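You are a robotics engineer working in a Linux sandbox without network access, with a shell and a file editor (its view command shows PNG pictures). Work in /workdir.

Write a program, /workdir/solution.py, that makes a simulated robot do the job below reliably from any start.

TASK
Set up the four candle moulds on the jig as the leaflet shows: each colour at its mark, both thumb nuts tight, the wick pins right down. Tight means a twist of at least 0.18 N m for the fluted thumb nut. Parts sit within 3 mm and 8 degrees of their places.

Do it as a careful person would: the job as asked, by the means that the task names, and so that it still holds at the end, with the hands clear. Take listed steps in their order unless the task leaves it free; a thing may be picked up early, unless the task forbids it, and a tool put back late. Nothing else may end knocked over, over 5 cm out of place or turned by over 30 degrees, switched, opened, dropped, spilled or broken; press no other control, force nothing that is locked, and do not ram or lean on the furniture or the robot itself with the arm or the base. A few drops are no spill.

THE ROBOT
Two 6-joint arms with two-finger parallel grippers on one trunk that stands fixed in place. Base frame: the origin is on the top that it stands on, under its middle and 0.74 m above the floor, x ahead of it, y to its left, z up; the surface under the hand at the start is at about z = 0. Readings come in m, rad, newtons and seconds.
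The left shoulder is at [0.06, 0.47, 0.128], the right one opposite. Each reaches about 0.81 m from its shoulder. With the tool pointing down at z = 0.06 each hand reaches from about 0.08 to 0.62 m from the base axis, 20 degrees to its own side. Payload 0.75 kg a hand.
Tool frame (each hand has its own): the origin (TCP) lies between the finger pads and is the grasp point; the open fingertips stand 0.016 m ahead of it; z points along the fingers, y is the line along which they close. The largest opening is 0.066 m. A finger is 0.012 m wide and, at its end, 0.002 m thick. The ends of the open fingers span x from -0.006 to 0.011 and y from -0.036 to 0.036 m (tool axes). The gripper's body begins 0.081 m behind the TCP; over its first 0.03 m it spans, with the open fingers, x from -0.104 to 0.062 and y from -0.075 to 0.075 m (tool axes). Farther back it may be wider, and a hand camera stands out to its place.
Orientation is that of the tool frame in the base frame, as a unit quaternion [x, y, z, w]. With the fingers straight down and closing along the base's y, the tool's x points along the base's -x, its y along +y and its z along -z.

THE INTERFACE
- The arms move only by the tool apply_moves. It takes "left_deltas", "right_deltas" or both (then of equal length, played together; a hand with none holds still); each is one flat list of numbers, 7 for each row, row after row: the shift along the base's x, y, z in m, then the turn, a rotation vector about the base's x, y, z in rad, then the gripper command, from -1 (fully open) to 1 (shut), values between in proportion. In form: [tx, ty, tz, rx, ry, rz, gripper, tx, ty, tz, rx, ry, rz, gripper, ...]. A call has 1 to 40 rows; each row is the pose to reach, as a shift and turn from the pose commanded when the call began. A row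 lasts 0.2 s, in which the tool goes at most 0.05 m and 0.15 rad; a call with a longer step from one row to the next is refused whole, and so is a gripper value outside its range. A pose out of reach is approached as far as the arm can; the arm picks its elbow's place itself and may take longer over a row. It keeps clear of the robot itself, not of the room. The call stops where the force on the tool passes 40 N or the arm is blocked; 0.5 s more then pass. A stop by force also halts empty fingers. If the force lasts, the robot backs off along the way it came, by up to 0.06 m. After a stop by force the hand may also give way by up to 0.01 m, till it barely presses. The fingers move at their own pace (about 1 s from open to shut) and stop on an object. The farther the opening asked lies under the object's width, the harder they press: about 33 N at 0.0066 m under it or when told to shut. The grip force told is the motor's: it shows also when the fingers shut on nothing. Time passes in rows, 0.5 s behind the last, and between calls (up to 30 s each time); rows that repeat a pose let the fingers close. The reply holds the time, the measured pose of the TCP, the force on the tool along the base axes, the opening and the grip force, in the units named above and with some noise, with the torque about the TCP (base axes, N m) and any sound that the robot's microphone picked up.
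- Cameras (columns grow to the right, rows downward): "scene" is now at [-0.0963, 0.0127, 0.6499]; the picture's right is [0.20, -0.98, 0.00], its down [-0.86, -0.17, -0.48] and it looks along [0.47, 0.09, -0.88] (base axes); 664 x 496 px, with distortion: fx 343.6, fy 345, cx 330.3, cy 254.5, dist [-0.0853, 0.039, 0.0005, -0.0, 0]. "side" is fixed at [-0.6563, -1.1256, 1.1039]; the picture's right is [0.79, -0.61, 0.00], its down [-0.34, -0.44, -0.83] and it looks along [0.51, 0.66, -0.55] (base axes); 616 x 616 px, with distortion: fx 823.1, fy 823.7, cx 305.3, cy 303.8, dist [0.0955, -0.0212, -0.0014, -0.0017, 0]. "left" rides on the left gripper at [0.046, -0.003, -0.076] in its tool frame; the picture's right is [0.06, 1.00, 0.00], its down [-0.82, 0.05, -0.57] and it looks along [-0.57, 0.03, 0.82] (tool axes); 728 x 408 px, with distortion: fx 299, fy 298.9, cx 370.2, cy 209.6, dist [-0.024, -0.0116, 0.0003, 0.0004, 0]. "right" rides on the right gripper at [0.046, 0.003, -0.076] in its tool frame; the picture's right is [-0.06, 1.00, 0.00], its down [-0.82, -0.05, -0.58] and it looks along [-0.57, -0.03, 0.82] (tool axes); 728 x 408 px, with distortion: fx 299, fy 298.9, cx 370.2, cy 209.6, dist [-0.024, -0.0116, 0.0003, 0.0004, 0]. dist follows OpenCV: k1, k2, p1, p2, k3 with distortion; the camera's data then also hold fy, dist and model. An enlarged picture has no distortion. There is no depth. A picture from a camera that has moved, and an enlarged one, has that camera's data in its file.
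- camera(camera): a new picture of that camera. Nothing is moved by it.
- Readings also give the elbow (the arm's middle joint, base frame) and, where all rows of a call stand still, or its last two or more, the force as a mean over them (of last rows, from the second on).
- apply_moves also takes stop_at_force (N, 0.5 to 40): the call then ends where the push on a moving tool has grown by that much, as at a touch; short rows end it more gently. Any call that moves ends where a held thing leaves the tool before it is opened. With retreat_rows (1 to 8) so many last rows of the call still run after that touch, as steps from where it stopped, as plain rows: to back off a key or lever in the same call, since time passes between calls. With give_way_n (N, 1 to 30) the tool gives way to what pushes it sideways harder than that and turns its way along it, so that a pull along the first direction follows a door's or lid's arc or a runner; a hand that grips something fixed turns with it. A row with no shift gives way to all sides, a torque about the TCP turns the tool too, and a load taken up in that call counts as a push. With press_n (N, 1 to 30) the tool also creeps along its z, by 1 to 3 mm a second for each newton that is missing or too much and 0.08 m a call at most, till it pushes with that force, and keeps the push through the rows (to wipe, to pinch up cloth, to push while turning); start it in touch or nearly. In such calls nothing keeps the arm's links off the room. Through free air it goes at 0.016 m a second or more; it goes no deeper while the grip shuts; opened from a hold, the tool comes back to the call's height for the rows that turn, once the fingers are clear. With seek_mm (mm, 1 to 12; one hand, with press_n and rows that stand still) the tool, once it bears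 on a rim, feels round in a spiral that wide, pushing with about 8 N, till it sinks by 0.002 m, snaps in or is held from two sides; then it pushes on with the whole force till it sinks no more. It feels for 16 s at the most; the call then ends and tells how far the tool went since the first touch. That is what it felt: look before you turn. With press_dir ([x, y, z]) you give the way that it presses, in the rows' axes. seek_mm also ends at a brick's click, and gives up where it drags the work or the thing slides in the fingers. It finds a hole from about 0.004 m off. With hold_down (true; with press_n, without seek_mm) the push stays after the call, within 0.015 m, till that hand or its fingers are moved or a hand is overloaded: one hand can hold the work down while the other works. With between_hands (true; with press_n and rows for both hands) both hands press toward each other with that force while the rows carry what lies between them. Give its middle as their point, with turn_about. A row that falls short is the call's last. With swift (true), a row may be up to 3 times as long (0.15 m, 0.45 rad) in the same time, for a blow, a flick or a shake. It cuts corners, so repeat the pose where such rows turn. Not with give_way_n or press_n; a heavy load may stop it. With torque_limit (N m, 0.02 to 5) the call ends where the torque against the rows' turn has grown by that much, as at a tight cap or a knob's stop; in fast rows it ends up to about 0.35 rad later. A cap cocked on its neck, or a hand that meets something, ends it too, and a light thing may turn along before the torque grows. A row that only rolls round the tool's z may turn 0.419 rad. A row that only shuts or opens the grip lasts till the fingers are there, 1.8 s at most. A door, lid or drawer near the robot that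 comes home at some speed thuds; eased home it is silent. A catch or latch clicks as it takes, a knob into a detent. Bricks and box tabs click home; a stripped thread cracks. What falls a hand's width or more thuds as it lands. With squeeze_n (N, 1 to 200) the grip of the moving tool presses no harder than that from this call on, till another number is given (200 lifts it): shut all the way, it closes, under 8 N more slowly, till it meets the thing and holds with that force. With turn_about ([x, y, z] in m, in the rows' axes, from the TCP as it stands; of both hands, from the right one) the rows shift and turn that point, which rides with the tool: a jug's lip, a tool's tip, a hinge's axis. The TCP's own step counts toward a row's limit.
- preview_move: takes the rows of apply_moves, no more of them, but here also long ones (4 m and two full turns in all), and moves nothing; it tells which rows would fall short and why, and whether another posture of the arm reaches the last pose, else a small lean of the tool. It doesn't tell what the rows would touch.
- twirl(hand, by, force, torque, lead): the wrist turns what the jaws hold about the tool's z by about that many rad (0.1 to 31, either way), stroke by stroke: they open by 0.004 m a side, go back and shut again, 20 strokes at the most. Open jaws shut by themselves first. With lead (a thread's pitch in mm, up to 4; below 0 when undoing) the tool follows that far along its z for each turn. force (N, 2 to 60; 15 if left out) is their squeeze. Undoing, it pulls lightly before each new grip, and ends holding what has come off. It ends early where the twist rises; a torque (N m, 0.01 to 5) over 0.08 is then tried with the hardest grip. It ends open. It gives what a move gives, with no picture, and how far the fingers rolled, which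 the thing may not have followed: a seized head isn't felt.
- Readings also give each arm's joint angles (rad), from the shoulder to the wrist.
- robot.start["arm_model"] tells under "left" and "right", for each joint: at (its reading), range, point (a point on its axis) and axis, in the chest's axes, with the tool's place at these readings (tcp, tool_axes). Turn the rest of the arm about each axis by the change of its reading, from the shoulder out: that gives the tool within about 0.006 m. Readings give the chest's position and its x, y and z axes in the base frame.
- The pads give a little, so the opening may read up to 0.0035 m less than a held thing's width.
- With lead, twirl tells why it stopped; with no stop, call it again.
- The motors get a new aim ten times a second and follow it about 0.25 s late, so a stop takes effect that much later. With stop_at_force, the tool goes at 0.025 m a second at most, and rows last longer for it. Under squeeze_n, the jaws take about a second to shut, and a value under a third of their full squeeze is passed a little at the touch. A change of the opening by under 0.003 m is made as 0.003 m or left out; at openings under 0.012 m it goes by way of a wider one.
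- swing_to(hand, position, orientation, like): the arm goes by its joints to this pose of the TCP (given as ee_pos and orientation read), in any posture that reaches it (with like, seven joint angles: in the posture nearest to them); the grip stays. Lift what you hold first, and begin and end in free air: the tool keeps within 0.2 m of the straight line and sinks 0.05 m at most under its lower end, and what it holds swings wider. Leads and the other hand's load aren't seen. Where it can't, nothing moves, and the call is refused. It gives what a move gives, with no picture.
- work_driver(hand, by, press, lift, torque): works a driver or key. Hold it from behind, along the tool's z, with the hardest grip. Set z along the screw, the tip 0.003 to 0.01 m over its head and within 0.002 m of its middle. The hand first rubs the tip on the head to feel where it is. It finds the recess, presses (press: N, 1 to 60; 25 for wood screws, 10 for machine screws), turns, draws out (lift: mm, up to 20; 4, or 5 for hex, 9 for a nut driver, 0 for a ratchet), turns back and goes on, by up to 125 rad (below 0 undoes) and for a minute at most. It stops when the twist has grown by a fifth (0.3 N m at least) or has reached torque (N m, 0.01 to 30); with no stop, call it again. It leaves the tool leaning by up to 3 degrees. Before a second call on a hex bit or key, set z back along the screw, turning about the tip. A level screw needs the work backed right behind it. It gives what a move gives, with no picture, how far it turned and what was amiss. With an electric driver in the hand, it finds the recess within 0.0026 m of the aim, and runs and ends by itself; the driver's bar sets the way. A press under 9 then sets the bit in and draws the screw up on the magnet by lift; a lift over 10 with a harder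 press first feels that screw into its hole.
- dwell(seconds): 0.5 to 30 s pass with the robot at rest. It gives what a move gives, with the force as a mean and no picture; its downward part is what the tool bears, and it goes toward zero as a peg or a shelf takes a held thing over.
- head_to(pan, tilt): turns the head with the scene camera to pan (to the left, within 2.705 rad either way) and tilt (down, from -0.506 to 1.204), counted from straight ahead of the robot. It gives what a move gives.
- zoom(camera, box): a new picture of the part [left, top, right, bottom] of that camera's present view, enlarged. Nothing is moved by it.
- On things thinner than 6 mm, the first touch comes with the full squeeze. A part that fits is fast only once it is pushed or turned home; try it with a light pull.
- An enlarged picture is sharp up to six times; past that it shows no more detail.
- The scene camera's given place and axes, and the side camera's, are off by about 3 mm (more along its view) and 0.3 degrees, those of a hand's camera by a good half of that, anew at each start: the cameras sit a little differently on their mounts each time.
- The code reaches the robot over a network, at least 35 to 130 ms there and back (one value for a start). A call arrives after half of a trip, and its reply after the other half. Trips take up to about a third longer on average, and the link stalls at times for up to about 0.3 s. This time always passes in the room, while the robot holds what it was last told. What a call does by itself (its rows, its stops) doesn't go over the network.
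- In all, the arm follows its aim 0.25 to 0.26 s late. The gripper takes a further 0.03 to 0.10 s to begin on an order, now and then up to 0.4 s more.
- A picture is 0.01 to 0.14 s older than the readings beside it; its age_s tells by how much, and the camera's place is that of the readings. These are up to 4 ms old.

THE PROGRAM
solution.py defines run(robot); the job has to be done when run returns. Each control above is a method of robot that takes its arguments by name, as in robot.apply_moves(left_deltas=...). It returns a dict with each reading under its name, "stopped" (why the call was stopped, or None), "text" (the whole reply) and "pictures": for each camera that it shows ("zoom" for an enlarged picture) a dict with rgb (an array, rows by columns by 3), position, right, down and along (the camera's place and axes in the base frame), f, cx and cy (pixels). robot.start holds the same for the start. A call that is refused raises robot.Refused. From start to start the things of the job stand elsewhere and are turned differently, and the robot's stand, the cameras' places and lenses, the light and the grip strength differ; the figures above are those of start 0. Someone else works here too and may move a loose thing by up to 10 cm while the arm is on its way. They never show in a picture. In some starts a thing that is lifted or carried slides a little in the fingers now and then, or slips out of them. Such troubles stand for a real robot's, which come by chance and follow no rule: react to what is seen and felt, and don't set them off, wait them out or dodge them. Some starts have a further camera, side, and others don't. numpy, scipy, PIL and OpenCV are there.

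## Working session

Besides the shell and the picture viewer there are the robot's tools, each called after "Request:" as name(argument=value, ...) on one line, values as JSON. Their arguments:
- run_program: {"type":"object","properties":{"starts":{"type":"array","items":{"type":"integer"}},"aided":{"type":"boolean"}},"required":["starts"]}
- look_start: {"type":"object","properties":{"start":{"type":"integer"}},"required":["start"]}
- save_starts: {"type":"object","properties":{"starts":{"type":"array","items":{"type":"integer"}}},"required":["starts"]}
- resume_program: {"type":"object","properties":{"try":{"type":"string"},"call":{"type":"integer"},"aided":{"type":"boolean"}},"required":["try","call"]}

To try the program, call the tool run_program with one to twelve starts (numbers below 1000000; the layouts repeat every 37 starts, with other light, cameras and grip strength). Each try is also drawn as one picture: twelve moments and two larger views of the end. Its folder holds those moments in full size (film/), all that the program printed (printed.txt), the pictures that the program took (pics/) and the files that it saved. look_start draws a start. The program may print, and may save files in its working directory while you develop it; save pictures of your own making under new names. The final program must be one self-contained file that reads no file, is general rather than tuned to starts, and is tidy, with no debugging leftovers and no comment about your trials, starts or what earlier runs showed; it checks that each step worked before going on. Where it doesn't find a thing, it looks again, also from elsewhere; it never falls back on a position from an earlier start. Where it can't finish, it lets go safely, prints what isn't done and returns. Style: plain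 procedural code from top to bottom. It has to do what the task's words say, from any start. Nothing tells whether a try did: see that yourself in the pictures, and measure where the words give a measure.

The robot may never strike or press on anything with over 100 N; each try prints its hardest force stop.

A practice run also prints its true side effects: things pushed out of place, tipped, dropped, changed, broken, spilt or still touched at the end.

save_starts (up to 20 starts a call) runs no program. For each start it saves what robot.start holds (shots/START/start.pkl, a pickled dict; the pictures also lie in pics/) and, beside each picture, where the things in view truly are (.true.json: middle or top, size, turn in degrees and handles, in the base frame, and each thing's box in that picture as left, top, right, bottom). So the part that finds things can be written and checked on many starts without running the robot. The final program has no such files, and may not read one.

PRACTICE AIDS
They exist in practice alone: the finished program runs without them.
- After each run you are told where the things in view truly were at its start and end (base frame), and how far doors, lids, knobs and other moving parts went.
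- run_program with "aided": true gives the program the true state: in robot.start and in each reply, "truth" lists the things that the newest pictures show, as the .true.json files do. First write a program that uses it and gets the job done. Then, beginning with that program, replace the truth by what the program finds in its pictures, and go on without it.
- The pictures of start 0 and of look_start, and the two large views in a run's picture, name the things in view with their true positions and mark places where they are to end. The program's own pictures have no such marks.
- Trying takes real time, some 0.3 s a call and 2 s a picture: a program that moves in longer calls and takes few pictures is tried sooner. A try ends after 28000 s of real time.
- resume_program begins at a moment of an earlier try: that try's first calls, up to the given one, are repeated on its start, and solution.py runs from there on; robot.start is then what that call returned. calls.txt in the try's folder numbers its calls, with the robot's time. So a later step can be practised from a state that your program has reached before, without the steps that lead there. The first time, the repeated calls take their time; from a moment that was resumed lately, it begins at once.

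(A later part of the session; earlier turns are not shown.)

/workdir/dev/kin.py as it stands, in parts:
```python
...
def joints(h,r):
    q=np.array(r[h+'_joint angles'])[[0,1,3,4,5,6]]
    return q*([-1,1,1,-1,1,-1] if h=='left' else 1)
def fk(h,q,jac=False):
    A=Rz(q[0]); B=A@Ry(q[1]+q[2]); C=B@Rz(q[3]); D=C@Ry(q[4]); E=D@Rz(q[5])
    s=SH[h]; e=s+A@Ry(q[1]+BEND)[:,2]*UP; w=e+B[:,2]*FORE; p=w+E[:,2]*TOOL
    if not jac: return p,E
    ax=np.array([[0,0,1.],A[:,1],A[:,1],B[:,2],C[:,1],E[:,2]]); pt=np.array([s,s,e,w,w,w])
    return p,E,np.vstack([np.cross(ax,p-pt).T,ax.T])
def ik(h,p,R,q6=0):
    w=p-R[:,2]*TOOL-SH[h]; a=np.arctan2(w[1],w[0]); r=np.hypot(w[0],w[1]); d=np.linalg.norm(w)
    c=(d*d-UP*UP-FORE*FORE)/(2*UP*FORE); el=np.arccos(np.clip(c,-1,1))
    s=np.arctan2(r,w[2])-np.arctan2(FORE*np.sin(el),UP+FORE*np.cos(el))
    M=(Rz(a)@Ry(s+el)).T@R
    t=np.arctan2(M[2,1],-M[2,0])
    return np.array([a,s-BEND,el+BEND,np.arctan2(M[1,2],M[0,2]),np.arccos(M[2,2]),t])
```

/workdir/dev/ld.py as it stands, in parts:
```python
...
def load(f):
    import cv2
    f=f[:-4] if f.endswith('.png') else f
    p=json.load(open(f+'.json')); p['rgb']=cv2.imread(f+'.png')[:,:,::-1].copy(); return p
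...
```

Request:
run_program(starts=[0,2,6,7], aided=true)

```text
start 0: the program ran to its end; ended at 33 s after 52 calls; force stops 0; side effects: none; picture: runs/005_start0/film.png
truly, at the start (base frame, m): round mould seal middle [0.285, -0.281, 0.004], turned 40.0 degrees; round mould tube middle [0.304, 0.281, 0.035], turned -120.0 degrees; round centring cap middle [0.062, 0.192, 0.012], turned 61.0 degrees; wick pin middle [0.376, -0.201, 0.058], turned -90.0 degrees; square mould seal middle [0.468, -0.245, 0.004], turned -125.0 degrees; square mould tube middle [0.388, 0.373, 0.035], turned -93.0 degrees; square centring cap middle [0.149, -0.009, 0.012], turned -102.0 degrees; wick pin middle [0.376, -0.241, 0.058], turned -90.0 degrees; hexagonal mould seal middle [0.477, 0.457, 0.004], turned -72.0 degrees; hexagonal mould tube middle [0.117, 0.323, 0.035], turned -162.0 degrees; hexagonal centring cap middle [0.15, -0.26, 0.012], turned 178.0 degrees; wick pin middle [0.376, -0.281, 0.058], turned -90.0 degrees; octagonal mould seal middle [0.234, 0.487, 0.004], turned 46.0 degrees; octagonal mould tube middle [0.131, 0.086, 0.035], turned 87.0 degrees; octagonal centring cap middle [0.473, -0.366, 0.012], turned -22.0 degrees; wick pin middle [0.376, -0.321, 0.058], turned -90.0 degrees
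truly, at the end (base frame, m): round mould seal middle [0.285, -0.281, 0.004], turned 40.0 degrees; round mould tube middle [0.304, 0.281, 0.035], turned -120.0 degrees; round centring cap middle [0.062, 0.192, 0.012], turned 61.0 degrees; wick pin middle [0.376, -0.201, 0.058], turned -90.0 degrees; square mould seal middle [0.468, -0.245, 0.004], turned -125.0 degrees; square mould tube middle [0.388, 0.373, 0.035], turned -93.0 degrees; square centring cap middle [0.149, -0.009, 0.012], turned -102.0 degrees; wick pin middle [0.376, -0.241, 0.058], turned -90.0 degrees; hexagonal mould seal middle [0.477, 0.457, 0.004], turned -72.0 degrees; hexagonal mould tube middle [0.117, 0.323, 0.035], turned -162.0 degrees; hexagonal centring cap middle [0.15, -0.26, 0.012], turned 178.0 degrees; wick pin middle [0.376, -0.281, 0.058], turned -90.0 degrees; octagonal mould seal middle [0.234, 0.487, 0.004], turned 46.0 degrees; octagonal mould tube middle [0.131, 0.086, 0.035], turned 87.0 degrees; octagonal centring cap middle [0.473, -0.366, 0.012], turned -22.0 degrees; wick pin middle [0.376, -0.321, 0.058], turned -90.0 degrees
-1 0.066
-0.3 0.043
0.4 0.02
1 0.0
time 128.65284061431885 1798448509.2335265

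start 2: the program ran to its end; ended at 47 s after 51 calls; force stops 0; side effects: none; picture: runs/005_start2/film.png
truly, at the start (base frame, m): round mould seal middle [0.361, -0.532, 0.004], turned -24.0 degrees; round mould tube middle [0.609, 0.191, 0.035], turned -161.0 degrees; round centring cap middle [0.407, 0.041, 0.012], turned -162.0 degrees; wick pin middle [0.426, -0.351, 0.058], turned -90.0 degrees; square mould seal middle [0.028, -0.26, 0.004], turned -39.0 degrees; square mould tube middle [0.453, 0.335, 0.035], turned -19.0 degrees; square centring cap middle [0.172, 0.065, 0.012], turned -135.0 degrees; wick pin middle [0.426, -0.391, 0.058], turned -90.0 degrees; hexagonal mould seal middle [0.309, 0.171, 0.004], turned 32.0 degrees; hexagonal mould tube middle [0.492, 0.173, 0.035], turned -125.0 degrees; hexagonal centring cap middle [0.133, -0.177, 0.012], turned 40.0 degrees; wick pin middle [0.426, -0.431, 0.058], turned -90.0 degrees; octagonal mould seal middle [0.135, -0.07, 0.004], turned -79.0 degrees; octagonal mould tube middle [0.406, 0.15, 0.035], turned -75.0 degrees; octagonal centring cap middle [0.521, -0.304, 0.012], turned -8.0 degrees; wick pin middle [0.426, -0.471, 0.058], turned -90.0 degrees
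truly, at the end (base frame, m): round mould seal middle [0.361, -0.532, 0.004], turned -24.0 degrees; round mould tube middle [0.609, 0.191, 0.035], turned -161.0 degrees; round centring cap middle [0.407, 0.041, 0.012], turned -162.0 degrees; wick pin middle [0.426, -0.351, 0.058], turned -90.0 degrees; square mould seal middle [0.028, -0.26, 0.004], turned -39.0 degrees; square mould tube middle [0.453, 0.335, 0.035], turned -19.0 degrees; square centring cap middle [0.172, 0.065, 0.012], turned -135.0 degrees; wick pin middle [0.426, -0.391, 0.058], turned -90.0 degrees; hexagonal mould seal middle [0.309, 0.171, 0.004], turned 32.0 degrees; hexagonal mould tube middle [0.492, 0.173, 0.035], turned -125.0 degrees; hexagonal centring cap middle [0.133, -0.177, 0.012], turned 40.0 degrees; wick pin middle [0.426, -0.431, 0.058], turned -90.0 degrees; octagonal mould seal middle [0.135, -0.07, 0.004], turned -79.0 degrees; octagonal mould tube middle [0.406, 0.15, 0.035], turned -75.0 degrees; octagonal centring cap middle [0.521, -0.304, 0.012], turned -8.0 degrees; wick pin middle [0.426, -0.471, 0.058], turned -90.0 degrees
time 124.87469339370728 1798448508.4655762

start 6: the program ran to its end; ended at 48 s after 51 calls; force stops 0; side effects: none; picture: runs/005_start6/film.png
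truly, at the start (base frame, m): round mould seal middle [0.075, 0.129, 0.004], turned 0.0 degrees; round mould tube middle [0.236, 0.646, 0.035], turned 8.0 degrees; round centring cap middle [0.439, 0.688, 0.012], turned -94.0 degrees; wick pin middle [0.426, -0.051, 0.058], turned -90.0 degrees; square mould seal middle [0.227, -0.092, 0.004], turned -40.0 degrees; square mould tube middle [0.489, 0.552, 0.035], turned 145.0 degrees; square centring cap middle [0.208, 0.412, 0.012], turned -176.0 degrees; wick pin middle [0.426, -0.091, 0.058], turned -90.0 degrees; hexagonal mould seal middle [0.269, 0.517, 0.004], turned 72.0 degrees; hexagonal mould tube middle [0.487, 0.17, 0.035], turned 68.0 degrees; hexagonal centring cap middle [0.263, -0.209, 0.012], turned 115.0 degrees; wick pin middle [0.426, -0.131, 0.058], turned -90.0 degrees; octagonal mould seal middle [0.104, 0.278, 0.004], turned 48.0 degrees; octagonal mould tube middle [0.403, 0.289, 0.035], turned 173.0 degrees; octagonal centring cap middle [0.559, -0.104, 0.012], turned 134.0 degrees; wick pin middle [0.426, -0.171, 0.058], turned -90.0 degrees
truly, at the end (base frame, m): round mould seal middle [0.075, 0.129, 0.004], turned 0.0 degrees; round mould tube middle [0.236, 0.646, 0.035], turned 8.0 degrees; round centring cap middle [0.439, 0.688, 0.012], turned -94.0 degrees; wick pin middle [0.426, -0.051, 0.058], turned -90.0 degrees; square mould seal middle [0.227, -0.092, 0.004], turned -40.0 degrees; square mould tube middle [0.489, 0.552, 0.035], turned 145.0 degrees; square centring cap middle [0.208, 0.412, 0.012], turned -176.0 degrees; wick pin middle [0.426, -0.091, 0.058], turned -90.0 degrees; hexagonal mould seal middle [0.269, 0.517, 0.004], turned 72.0 degrees; hexagonal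 mould tube middle [0.487, 0.17, 0.035], turned 68.0 degrees; hexagonal centring cap middle [0.263, -0.209, 0.012], turned 115.0 degrees; wick pin middle [0.426, -0.131, 0.058], turned -90.0 degrees; octagonal mould seal middle [0.104, 0.278, 0.004], turned 48.0 degrees; octagonal mould tube middle [0.403, 0.289, 0.035], turned 173.0 degrees; octagonal centring cap middle [0.559, -0.104, 0.012], turned 134.0 degrees; wick pin middle [0.426, -0.171, 0.058], turned -90.0 degrees
time 126.19300174713135 1798448508.8538582

start 7: the program ran to its end; ended at 51 s after 51 calls; force stops 0; side effects: none; picture: runs/005_start7/film.png
truly, at the start (base frame, m): round mould seal middle [0.383, -0.443, 0.004], turned -10.0 degrees; round mould tube middle [0.55, 0.285, 0.035], turned 62.0 degrees; round centring cap middle [0.467, 0.059, 0.012], turned -176.0 degrees; wick pin middle [0.426, -0.251, 0.058], turned -90.0 degrees; square mould seal middle [0.248, -0.385, 0.004], turned 140.0 degrees; square mould tube middle [0.385, 0.353, 0.035], turned -36.0 degrees; square centring cap middle [0.507, 0.367, 0.012], turned -161.0 degrees; wick pin middle [0.426, -0.291, 0.058], turned -90.0 degrees; hexagonal mould seal middle [0.256, 0.412, 0.004], turned 51.0 degrees; hexagonal mould tube middle [0.398, 0.143, 0.035], turned 36.0 degrees; hexagonal centring cap middle [0.202, 0.018, 0.012], turned 42.0 degrees; wick pin middle [0.426, -0.331, 0.058], turned -90.0 degrees; octagonal mould seal middle [0.255, 0.243, 0.004], turned -7.0 degrees; octagonal mould tube middle [0.505, 0.189, 0.035], turned -143.0 degrees; octagonal centring cap middle [0.502, -0.218, 0.012], turned -97.0 degrees; wick pin middle [0.426, -0.371, 0.058], turned -90.0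 degrees
truly, at the end (base frame, m): round mould seal middle [0.383, -0.443, 0.004], turned -10.0 degrees; round mould tube middle [0.55, 0.285, 0.035], turned 62.0 degrees; round centring cap middle [0.467, 0.059, 0.012], turned -176.0 degrees; wick pin middle [0.426, -0.251, 0.058], turned -90.0 degrees; square mould seal middle [0.248, -0.385, 0.004], turned 140.0 degrees; square mould tube middle [0.385, 0.353, 0.035], turned -36.0 degrees; square centring cap middle [0.507, 0.367, 0.012], turned -161.0 degrees; wick pin middle [0.426, -0.291, 0.058], turned -90.0 degrees; hexagonal mould seal middle [0.256, 0.412, 0.004], turned 51.0 degrees; hexagonal mould tube middle [0.398, 0.143, 0.035], turned 36.0 degrees; hexagonal centring cap middle [0.202, 0.018, 0.012], turned 42.0 degrees; wick pin middle [0.426, -0.331, 0.058], turned -90.0 degrees; octagonal mould seal middle [0.255, 0.243, 0.004], turned -7.0 degrees; octagonal mould tube middle [0.505, 0.189, 0.035], turned -143.0 degrees; octagonal centring cap middle [0.502, -0.218, 0.012], turned -97.0 degrees; wick pin middle [0.426, -0.371, 0.058], turned -90.0 degrees
time 136.41880297660828 1798448509.634602
```

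```bash
cd /workdir/dev; cat > a2.py <<'EOF'
from kin import *
import pickle
np.set_printoptions(precision=1,linewidth=220)
def fine(h,d):
    q=joints(h,d); p,R,J=fk(h,q,True); Rr=Rot.from_quat(d[h+'_orientation']).as_matrix()
    e=np.r_[np.array(d[h+'_ee_pos'])-p,Rot.from_matrix(Rr@R.T).as_rotvec()]
    W=np.diag([1/.0001**2]*3+[1/.0007**2]*3); return q+np.linalg.solve(J.T@W@J+np.eye(6)/.0006**2,J.T@W@e),e
for s in(2,6,7):
    L=[d for d in pickle.load(open(f'../runs/005_start{s}/log.pkl','rb')) if d['tag']=='fr']
    for h in('left','right'):
        print(s,h,np.mean([fine(h,d)[1] for d in L],0)*1000)
        for k in range(3):
            E=np.array([(ik(h,*d['cmd'][h])-fine(h,d)[0])*1000*[1,1,-1,1,1,1] for d in L[14*k:14*k+14]])
            if s==2 and h=='left' and k==0: print(E)
            print('  centre',(E[[1,5,13]].mean(0)+E[[7,10]].mean(0))/2,'half',(E[[1,5,13]].mean(0)-E[[7,10]].mean(0))/2)
EOF
python3 a2.py
```

```text
2 left [-0.2  0.2 -0.1 -0.7 -0.5  0.9]
[[  1.9   5.8  12.6  -1.4   1.1  11. ]
 [  3.4   7.4  14.    9.3   6.    2.7]
 [  2.5   7.2  12.9   9.2   5.3   1.2]
 [  0.7   7.6  14.5   7.9   7.4  -0.6]
 [  3.7   7.4  14.5   4.9   5.    2.6]
 [  3.6  10.5  18.2   7.    7.9   3.8]
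 [ -2.2 -26.1  -2.1  -1.4  -5.2  -4.9]
 [ -2.4 -26.   -3.3  -1.9  -4.2  -2.2]
 [ -0.4 -26.2  -3.8  -4.1  -4.5  -3.8]
 [ -1.3 -22.4   1.    1.9  -1.3  -4.6]
 [ -0.8 -26.4  -2.6  -3.1  -4.2  -4.4]
 [  0.4 -24.3   0.4  -2.1  -1.9   2.4]
 [  2.9  11.3  21.3  10.4  10.1  -0.9]
 [  5.4  10.9  18.4   6.2   9.3   4.3]]
  centre [ 1.3 -8.3  7.   2.5  1.8  0.2] half [ 2.8 17.9  9.9  5.   6.   3.5]
  centre [ 2.8 -9.6  9.2 -1.4  6.6  3.3] half [ 1.3 19.2 11.3  6.3  6.5  0.5]
  centre [ -4.6 -10.1   8.9   9.9   0.2  -7.4] half [ 3.9 19.3 11.6  3.6  7.3  3.1]
2 right [-0.2 -0.1  0.   0.9 -0.4 -0.5]
  centre [ 0.6 -8.   6.4 -1.4  2.5  2.9] half [ 3.  15.7  8.7  5.3  4.9  0.8]
  centre [ -1.1 -13.1   2.1   0.9   1.    0.3] half [ 2.6 17.2  9.2  4.4  5.5  2.5]
  centre [ 4.5 -9.3  6.7 -9.1 -2.2  7.7] half [ 2.2 18.5  8.9  4.8  4.   3.4]
6 left [-0.3  0.2  0.  -0.9 -0.3  0.9]
  centre [ -6.1 -11.8   2.9   8.9  -0.2  -8.8] half [ 2.8 15.4  4.1  5.7  1.9  5. ]
  centre [ -3.8 -11.    5.3   6.5   1.1  -1.7] half [ 2.4 18.8  9.3  4.3  6.9  3. ]
  centre [ -5.5 -13.4   2.4   9.7  -7.9  -9. ] half [ 2.6 19.9  9.1  4.   5.1  1.7]
6 right [-0.3 -0.2  0.   0.6 -0.5 -0.9]
  centre [-2.1 -6.3  8.9 -2.5  3.3 -0.4] half [ 0.6 17.5  7.9  4.9  6.8  1.5]
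  centre [ -2.6 -10.1   9.3  -0.1   5.2  -3.6] half [ 1.2 19.5  6.7  3.7  3.2  1.8]
  centre [  2.7 -10.9   5.1  -8.9  -1.4   3.6] half [ 1.6 18.3  6.1  5.2  5.1  1.8]
7 left [-0.3  0.1  0.  -0.6 -0.2  0.6]
  centre [-12.3  -3.   -1.8  21.1 -16.7 -14.4] half [ 2.6 18.5 11.1  1.8  6.2  3. ]
  centre [-10.2  -9.3 -13.8  19.5 -20.8  -8.9] half [ 3.3 18.8  8.7  3.   5.6  3.6]
  centre [-15.3 -21.  -23.4  18.8 -36.6 -19.7] half [ 0.6 14.9  4.9  4.6  4.1  0.9]
7 right [-0.3 -0.2  0.   0.8 -0.3 -0.5]
  centre [  6.1  -7.6  -4.4 -15.1 -14.5   7.4] half [ 1.9 16.2  9.1  2.8  5.5  2.1]
  centre [  6.6  -7.   -0.5 -14.2  -8.9   4.1] half [ 2.8 19.5 13.1  6.   7.   2.4]
  centre [ 15.  -14.6  -9.2 -17.5 -24.4  18.8] half [ 3.9 19.2 11.6  2.4  6.8  2.7]
```

```bash
cd /workdir; ls -la . src dev; cat src/a_base.py src/b_model.py src/c_parts.py
```

```text
.:
total 44
drwxr-xr-x  8 agent agent 4096 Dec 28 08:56 .
drwxr-xr-x 22 root  root  4096 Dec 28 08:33 ..
drwxr-xr-x  2 agent agent 4096 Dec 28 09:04 dev
-rw-r--r--  1 agent agent  770 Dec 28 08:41 mont.py
drwxr-xr-x  2 agent agent 4096 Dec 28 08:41 pics
drwxr-xr-x 11 agent agent 4096 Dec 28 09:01 runs
drwxr-xr-x 22 agent agent 4096 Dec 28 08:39 shots
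-rw-r--r--  1 agent agent 6237 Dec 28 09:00 solution.py
drwxr-xr-x  2 agent agent 4096 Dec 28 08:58 src
drwxr-xr-x  3 agent agent 4096 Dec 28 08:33 start0

dev:
total 156
drwxr-xr-x 2 agent agent  4096 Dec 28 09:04 .
drwxr-xr-x 8 agent agent  4096 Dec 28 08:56 ..
-rw-r--r-- 1 agent agent   818 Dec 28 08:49 a1.py
-rw-r--r-- 1 agent agent   875 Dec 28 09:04 a2.py
-rw-r--r-- 1 agent agent 13576 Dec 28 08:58 all.pkl
-rw-r--r-- 1 agent agent   856 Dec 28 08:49 cam.py
-rw-r--r-- 1 agent agent  1122 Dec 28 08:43 e1.py
-rw-r--r-- 1 agent agent  1266 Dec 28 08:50 e2.py
-rw-r--r-- 1 agent agent  1557 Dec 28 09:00 e3.py
-rw-r--r-- 1 agent agent  5478 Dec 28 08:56 geo.py
-rw-r--r-- 1 agent agent  4867 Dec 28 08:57 geo2.py
-rw-r--r-- 1 agent agent 62610 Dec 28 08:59 h1.pkl
-rw-r--r-- 1 agent agent  1869 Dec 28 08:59 h1.py
-rw-r--r-- 1 agent agent  2331 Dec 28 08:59 h2.py
-rw-r--r-- 1 agent agent  1583 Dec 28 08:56 jig.pkl
-rw-r--r-- 1 agent agent  1378 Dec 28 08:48 kin.py
-rw-r--r-- 1 agent agent   803 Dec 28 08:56 ld.py
-rw-r--r-- 1 agent agent  2323 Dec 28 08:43 xlib.py
-rw-r--r-- 1 agent agent   979 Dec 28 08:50 xmove.py

src:
total 32
drwxr-xr-x 2 agent agent 4096 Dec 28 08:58 .
drwxr-xr-x 8 agent agent 4096 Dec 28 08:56 ..
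-rw-r--r-- 1 agent agent 2037 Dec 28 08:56 a_base.py
-rw-r--r-- 1 agent agent 3724 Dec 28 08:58 b_model.py
-rw-r--r-- 1 agent agent 2754 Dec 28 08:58 c_parts.py
-rw-r--r-- 1 agent agent 9431 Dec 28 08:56 d_fit.py
"""Sets up the four candle moulds on the jig in the leaflet's order: seals, tubes, caps, bars, nuts, wick pins.

Every part is found in the head camera, measured again in the hand camera before it is gripped, and steered
onto its place by fitting wire models of the jig and of the held part to the hand camera's pictures.
Lengths are in metres and angles in radians; a pose is a 4 x 4 matrix in the base frame.
"""
import cv2
import numpy as np
from scipy.spatial import ConvexHull
from scipy.spatial.transform import Rotation

MM = 0.001
DEG = np.pi / 180


# ---------------------------------------------------------------- poses

def rot_z(a):
    return np.array([[np.cos(a), -np.sin(a), 0], [np.sin(a), np.cos(a), 0], [0, 0, 1.0]])


def rot_y(a):
    return np.array([[np.cos(a), 0, np.sin(a)], [0, 1.0, 0], [-np.sin(a), 0, np.cos(a)]])


def rot_of(vector):
    return cv2.Rodrigues(np.array(vector, float))[0]


def vec_of(R):
    return Rotation.from_matrix(R).as_rotvec()


def make_pose(p, R=None):
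    T = np.eye(4)
    T[:3, 3] = p
    if R is not None:
        T[:3, :3] = R
    return T


def inverse(T):
    return make_pose(-T[:3, :3].T @ T[:3, 3], T[:3, :3].T)


def carry(T, points):
    return np.asarray(points) @ T[:3, :3].T + T[:3, 3]


def shifted(T, d):
    return make_pose(T[:3, 3] + d, T[:3, :3])


def nudged(T, x, pivot=None):
    """The pose turned by x[3:] about the pivot (its own origin if none is given) and shifted by x[:3]."""
    pivot = T[:3, 3] if pivot is None else pivot
    R = rot_of(x[3:])
    return make_pose(pivot + R @ (T[:3, 3] - pivot) + x[:3], R @ T[:3, :3])


def gap(A, B):
    """The shift and turn that take pose B to pose A."""
    return np.r_[A[:3, 3] - B[:3, 3], vec_of(A[:3, :3] @ B[:3, :3].T)]


def yaw_of(T):
    return np.arctan2(T[1, 0] - T[0, 1], T[0, 0] + T[1, 1])


def lean_of(T):
    return np.arccos(np.clip(T[2, 2], -1, 1))


def wrap(a, period=2 * np.pi):
    return (a + period / 2) % period - period / 2


def length(v):
    return np.linalg.norm(v, axis=-1)


# ---------------------------------------------------------------- wire models (built in mm, kept in m)

def new_model():
    return {"points": np.zeros((0, 3)), "tangents": np.zeros((0, 3)), "barrels": [], "solids": []}


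def add_line(model, a, b, count=None):
    a, b = np.array(a, float), np.array(b, float)
    count = count or max(2, int(length(b - a) / 2.17))
    s = (np.arange(count)[:, None] + 0.75) / (count + 0.5)
    model["points"] = np.vstack([model["points"], (a + s * (b - a)) * MM])
    model["tangents"] = np.vstack([model["tangents"], np.tile((b - a) / length(b - a), (count, 1))])


def corners(sides, half, z, at=(0, 0)):
    """Corners of a rectangle (half is a pair) or of a regular polygon that has a flat toward x."""
    if np.ndim(half):
        xy = np.array([[1, 1], [-1, 1], [-1, -1], [1, -1]]) * np.array(half, float)
    else:
        a = (np.arange(sides) + 0.5) * 2 * np.pi / sides
        xy = np.c_[np.cos(a), np.sin(a)] * half / np.cos(np.pi / sides)
    return np.c_[xy + at, np.full(len(xy), float(z))]


def add_rim(model, sides, half, z, at=(0, 0)):
    """A level outline; no sides means a circle."""
    if sides:
        c = corners(sides, half, z, at)
        for a, b in zip(c, np.roll(c, -1, 0)):
            add_line(model, a, b)
        return
    count = 56 if half > 10.2 else 24
    a = np.arange(count) * 2 * np.pi / count
    ring = np.c_[at[0] + half * np.cos(a), at[1] + half * np.sin(a), np.full(count, z)]
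    model["points"] = np.vstack([model["points"], ring * MM])
    model["tangents"] = np.vstack([model["tangents"], np.c_[-np.sin(a), np.cos(a), 0 * a]])


def add_flanks(model, sides, half, z0, z1, at=(0, 0)):
    """The upright edges of a prism, or the two outlines of a cylinder."""
    if not sides:
        model["barrels"].append(np.array([at[0], at[1], half, z0, z1]) * MM)
        return
    for a, b in zip(corners(sides, half, z0, at), corners(sides, half, z1, at)):
        add_line(model, a, b)


def walls(sides, half, at, grow):
    """The upright planes of a prism as rows (normal, offset), moved outward by grow."""
    count = sides or 24
    a = np.arange(count) * 2 * np.pi / count
    normals = np.c_[np.cos(a), np.sin(a), 0 * a]
    reach = np.tile(half, 2) if np.ndim(half) else half * (1 if sides or grow > 0 else np.cos(np.pi / count))
    return np.c_[normals, (reach + grow + normals[:, :2] @ at) * MM]


def add_solid(model, sides, half, z0, z1, at=(0, 0), bore=0, bore_sides=None):
    """A prism that hides what lies behind it."""
    planes = np.vstack([walls(sides, half, at, -0.1), [0, 0, 1, (z1 - 0.1) * MM], [0, 0, -1, -(z0 + 0.1) * MM]])
    hole = walls(sides if bore_sides is None else bore_sides, bore, at, 0.1) if bore else None
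    model["solids"].append((planes, hole))


def add_prism(model, sides, half, z0, z1, at=(0, 0), bore=0):
    add_solid(model, sides, half, z0, z1, at, bore)
    add_flanks(model, sides, half, z0, z1, at)
    for z in (z0, z1):
        add_rim(model, sides, half, z, at)
        if bore:
            add_rim(model, sides, bore, z, at)


def add_model(model, other, pose):
    """Joins another model to this one, at a pose that keeps it upright."""
    def moved(planes):
        normals = planes[:, :3] @ pose[:3, :3].T
        return np.c_[normals, planes[:, 3] + normals @ pose[:3, 3]]

    model["points"] = np.vstack([model["points"], carry(pose, other["points"])])
    model["tangents"] = np.vstack([model["tangents"], other["tangents"] @ pose[:3, :3].T])
    model["barrels"] += [np.r_[carry(pose, [x, y, 0])[:2], r, z0, z1] for x, y, r, z0, z1 in other["barrels"]]
    model["solids"] += [(moved(planes), None if hole is None else moved(hole)) for planes, hole in other["solids"]]


# ---------------------------------------------------------------- the kit (mm)

COLOURS = ("pink", "teal", "yellow", "purple")
SIDES = dict(zip(COLOURS, (0, 4, 6, 8)))
BORE = dict(zip(COLOURS, (18.95, 16.0, 18.0, 18.5)))
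STATION_Y = dict(zip(COLOURS, (128, 38, -38, -128)))
STUD_Y = (83, -83)
PLATE_TOP, SPIGOT_TOP, STUD_TOP = 16, 34, 130
SEAT_Z = {"seal": 16, "tube": 24, "cap": 87, "bar": 101, "nut": 111, "pin": 20}
HEIGHT = {"seal": 8, "tube": 70, "cap": 23, "bar": 10, "nut": 16, "pin": 108}
RACK_TOP, RACK_PITCH, PIN_FOOT = 40, 40, 4.5


def jig_model():
    model = new_model()
    add_solid(model, 4, (43.5, 168.5), 0, PLATE_TOP)
    add_rim(model, 4, (44.4, 169.4), PLATE_TOP - 0.4)
    for colour in COLOURS:
        sides, half, at = SIDES[colour], BORE[colour] - 0.5, (0, STATION_Y[colour])
        spigot = new_model()
        add_prism(spigot, sides, half, PLATE_TOP, SPIGOT_TOP - 2)
        add_solid(spigot, sides, half - 2, PLATE_TOP, SPIGOT_TOP, bore=6.4)
        add_rim(spigot, sides, half - 2, SPIGOT_TOP)
        add_rim(spigot, sides, 6.4, SPIGOT_TOP)
        add_model(model, spigot, make_pose([0, at[1] * MM, 0], rot_z(90 * DEG)))
        add_rim(model, 4, (4, 15), PLATE_TOP + 0.2, (-38.1, at[1]))
    for y in STUD_Y:
        add_solid(model, 0, 3.8, PLATE_TOP, STUD_TOP - 1, (0, y))
        add_flanks(model, 0, 3.8, PLATE_TOP, STUD_TOP - 1.5, (0, y))
        add_rim(model, 0, 3.6, STUD_TOP - 0.6, (0, y))
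        add_rim(model, 0, 3.8, PLATE_TOP, (0, y))
    return model


def part_model(kind, colour=None):
    """A part with its origin in the middle of its foot."""
    model, sides, bore = new_model(), SIDES.get(colour), BORE.get(colour)
    if kind == "seal":
        add_prism(model, sides, bore + 7.9, 0.4, 7.6, bore=bore + 0.15)
    elif kind == "tube":
        add_prism(model, sides, bore + 3.3, 0.4, 69.6, bore=bore - 0.15)
    elif kind == "cap":
        add_solid(model, sides, bore + 4.9, 6.6, 13.6, bore=bore - 4.6)
        add_flanks(model, sides, bore + 4.9, 6.6, 13.6)
        for half, z in ((bore + 4.9, 6.6), (bore + 4.9, 13.6), (bore - 4.6, 13.6)):
            add_rim(model, sides, half, z)
        add_solid(model, 0, 6.2, 0, 22.4)
        add_flanks(model, 0, 6.25, 13.6, 22)
        add_rim(model, 0, 6.25, 22.5)
        add_rim(model, 0, 3.8, 22.9)
    elif kind == "bar":
        add_prism(model, 4, (57.9, 10), 0.4, 9.9)
        for x, radius in ((-45, 6.85), (0, 4.4), (45, 6.85)):
            add_rim(model, 0, radius, 9.9, (x, 0))
    elif kind == "nut":
        add_prism(model, 12, 14.4, 5.8, 15.3)
        add_rim(model, 0, 4.2, 15.6)
    else:
        add_prism(model, 0, 8.8, 91, 106)
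        add_rim(model, 0, 6.95, 108.2)
        add_flanks(model, 0, 1.95, 1, 91)
    return model
```

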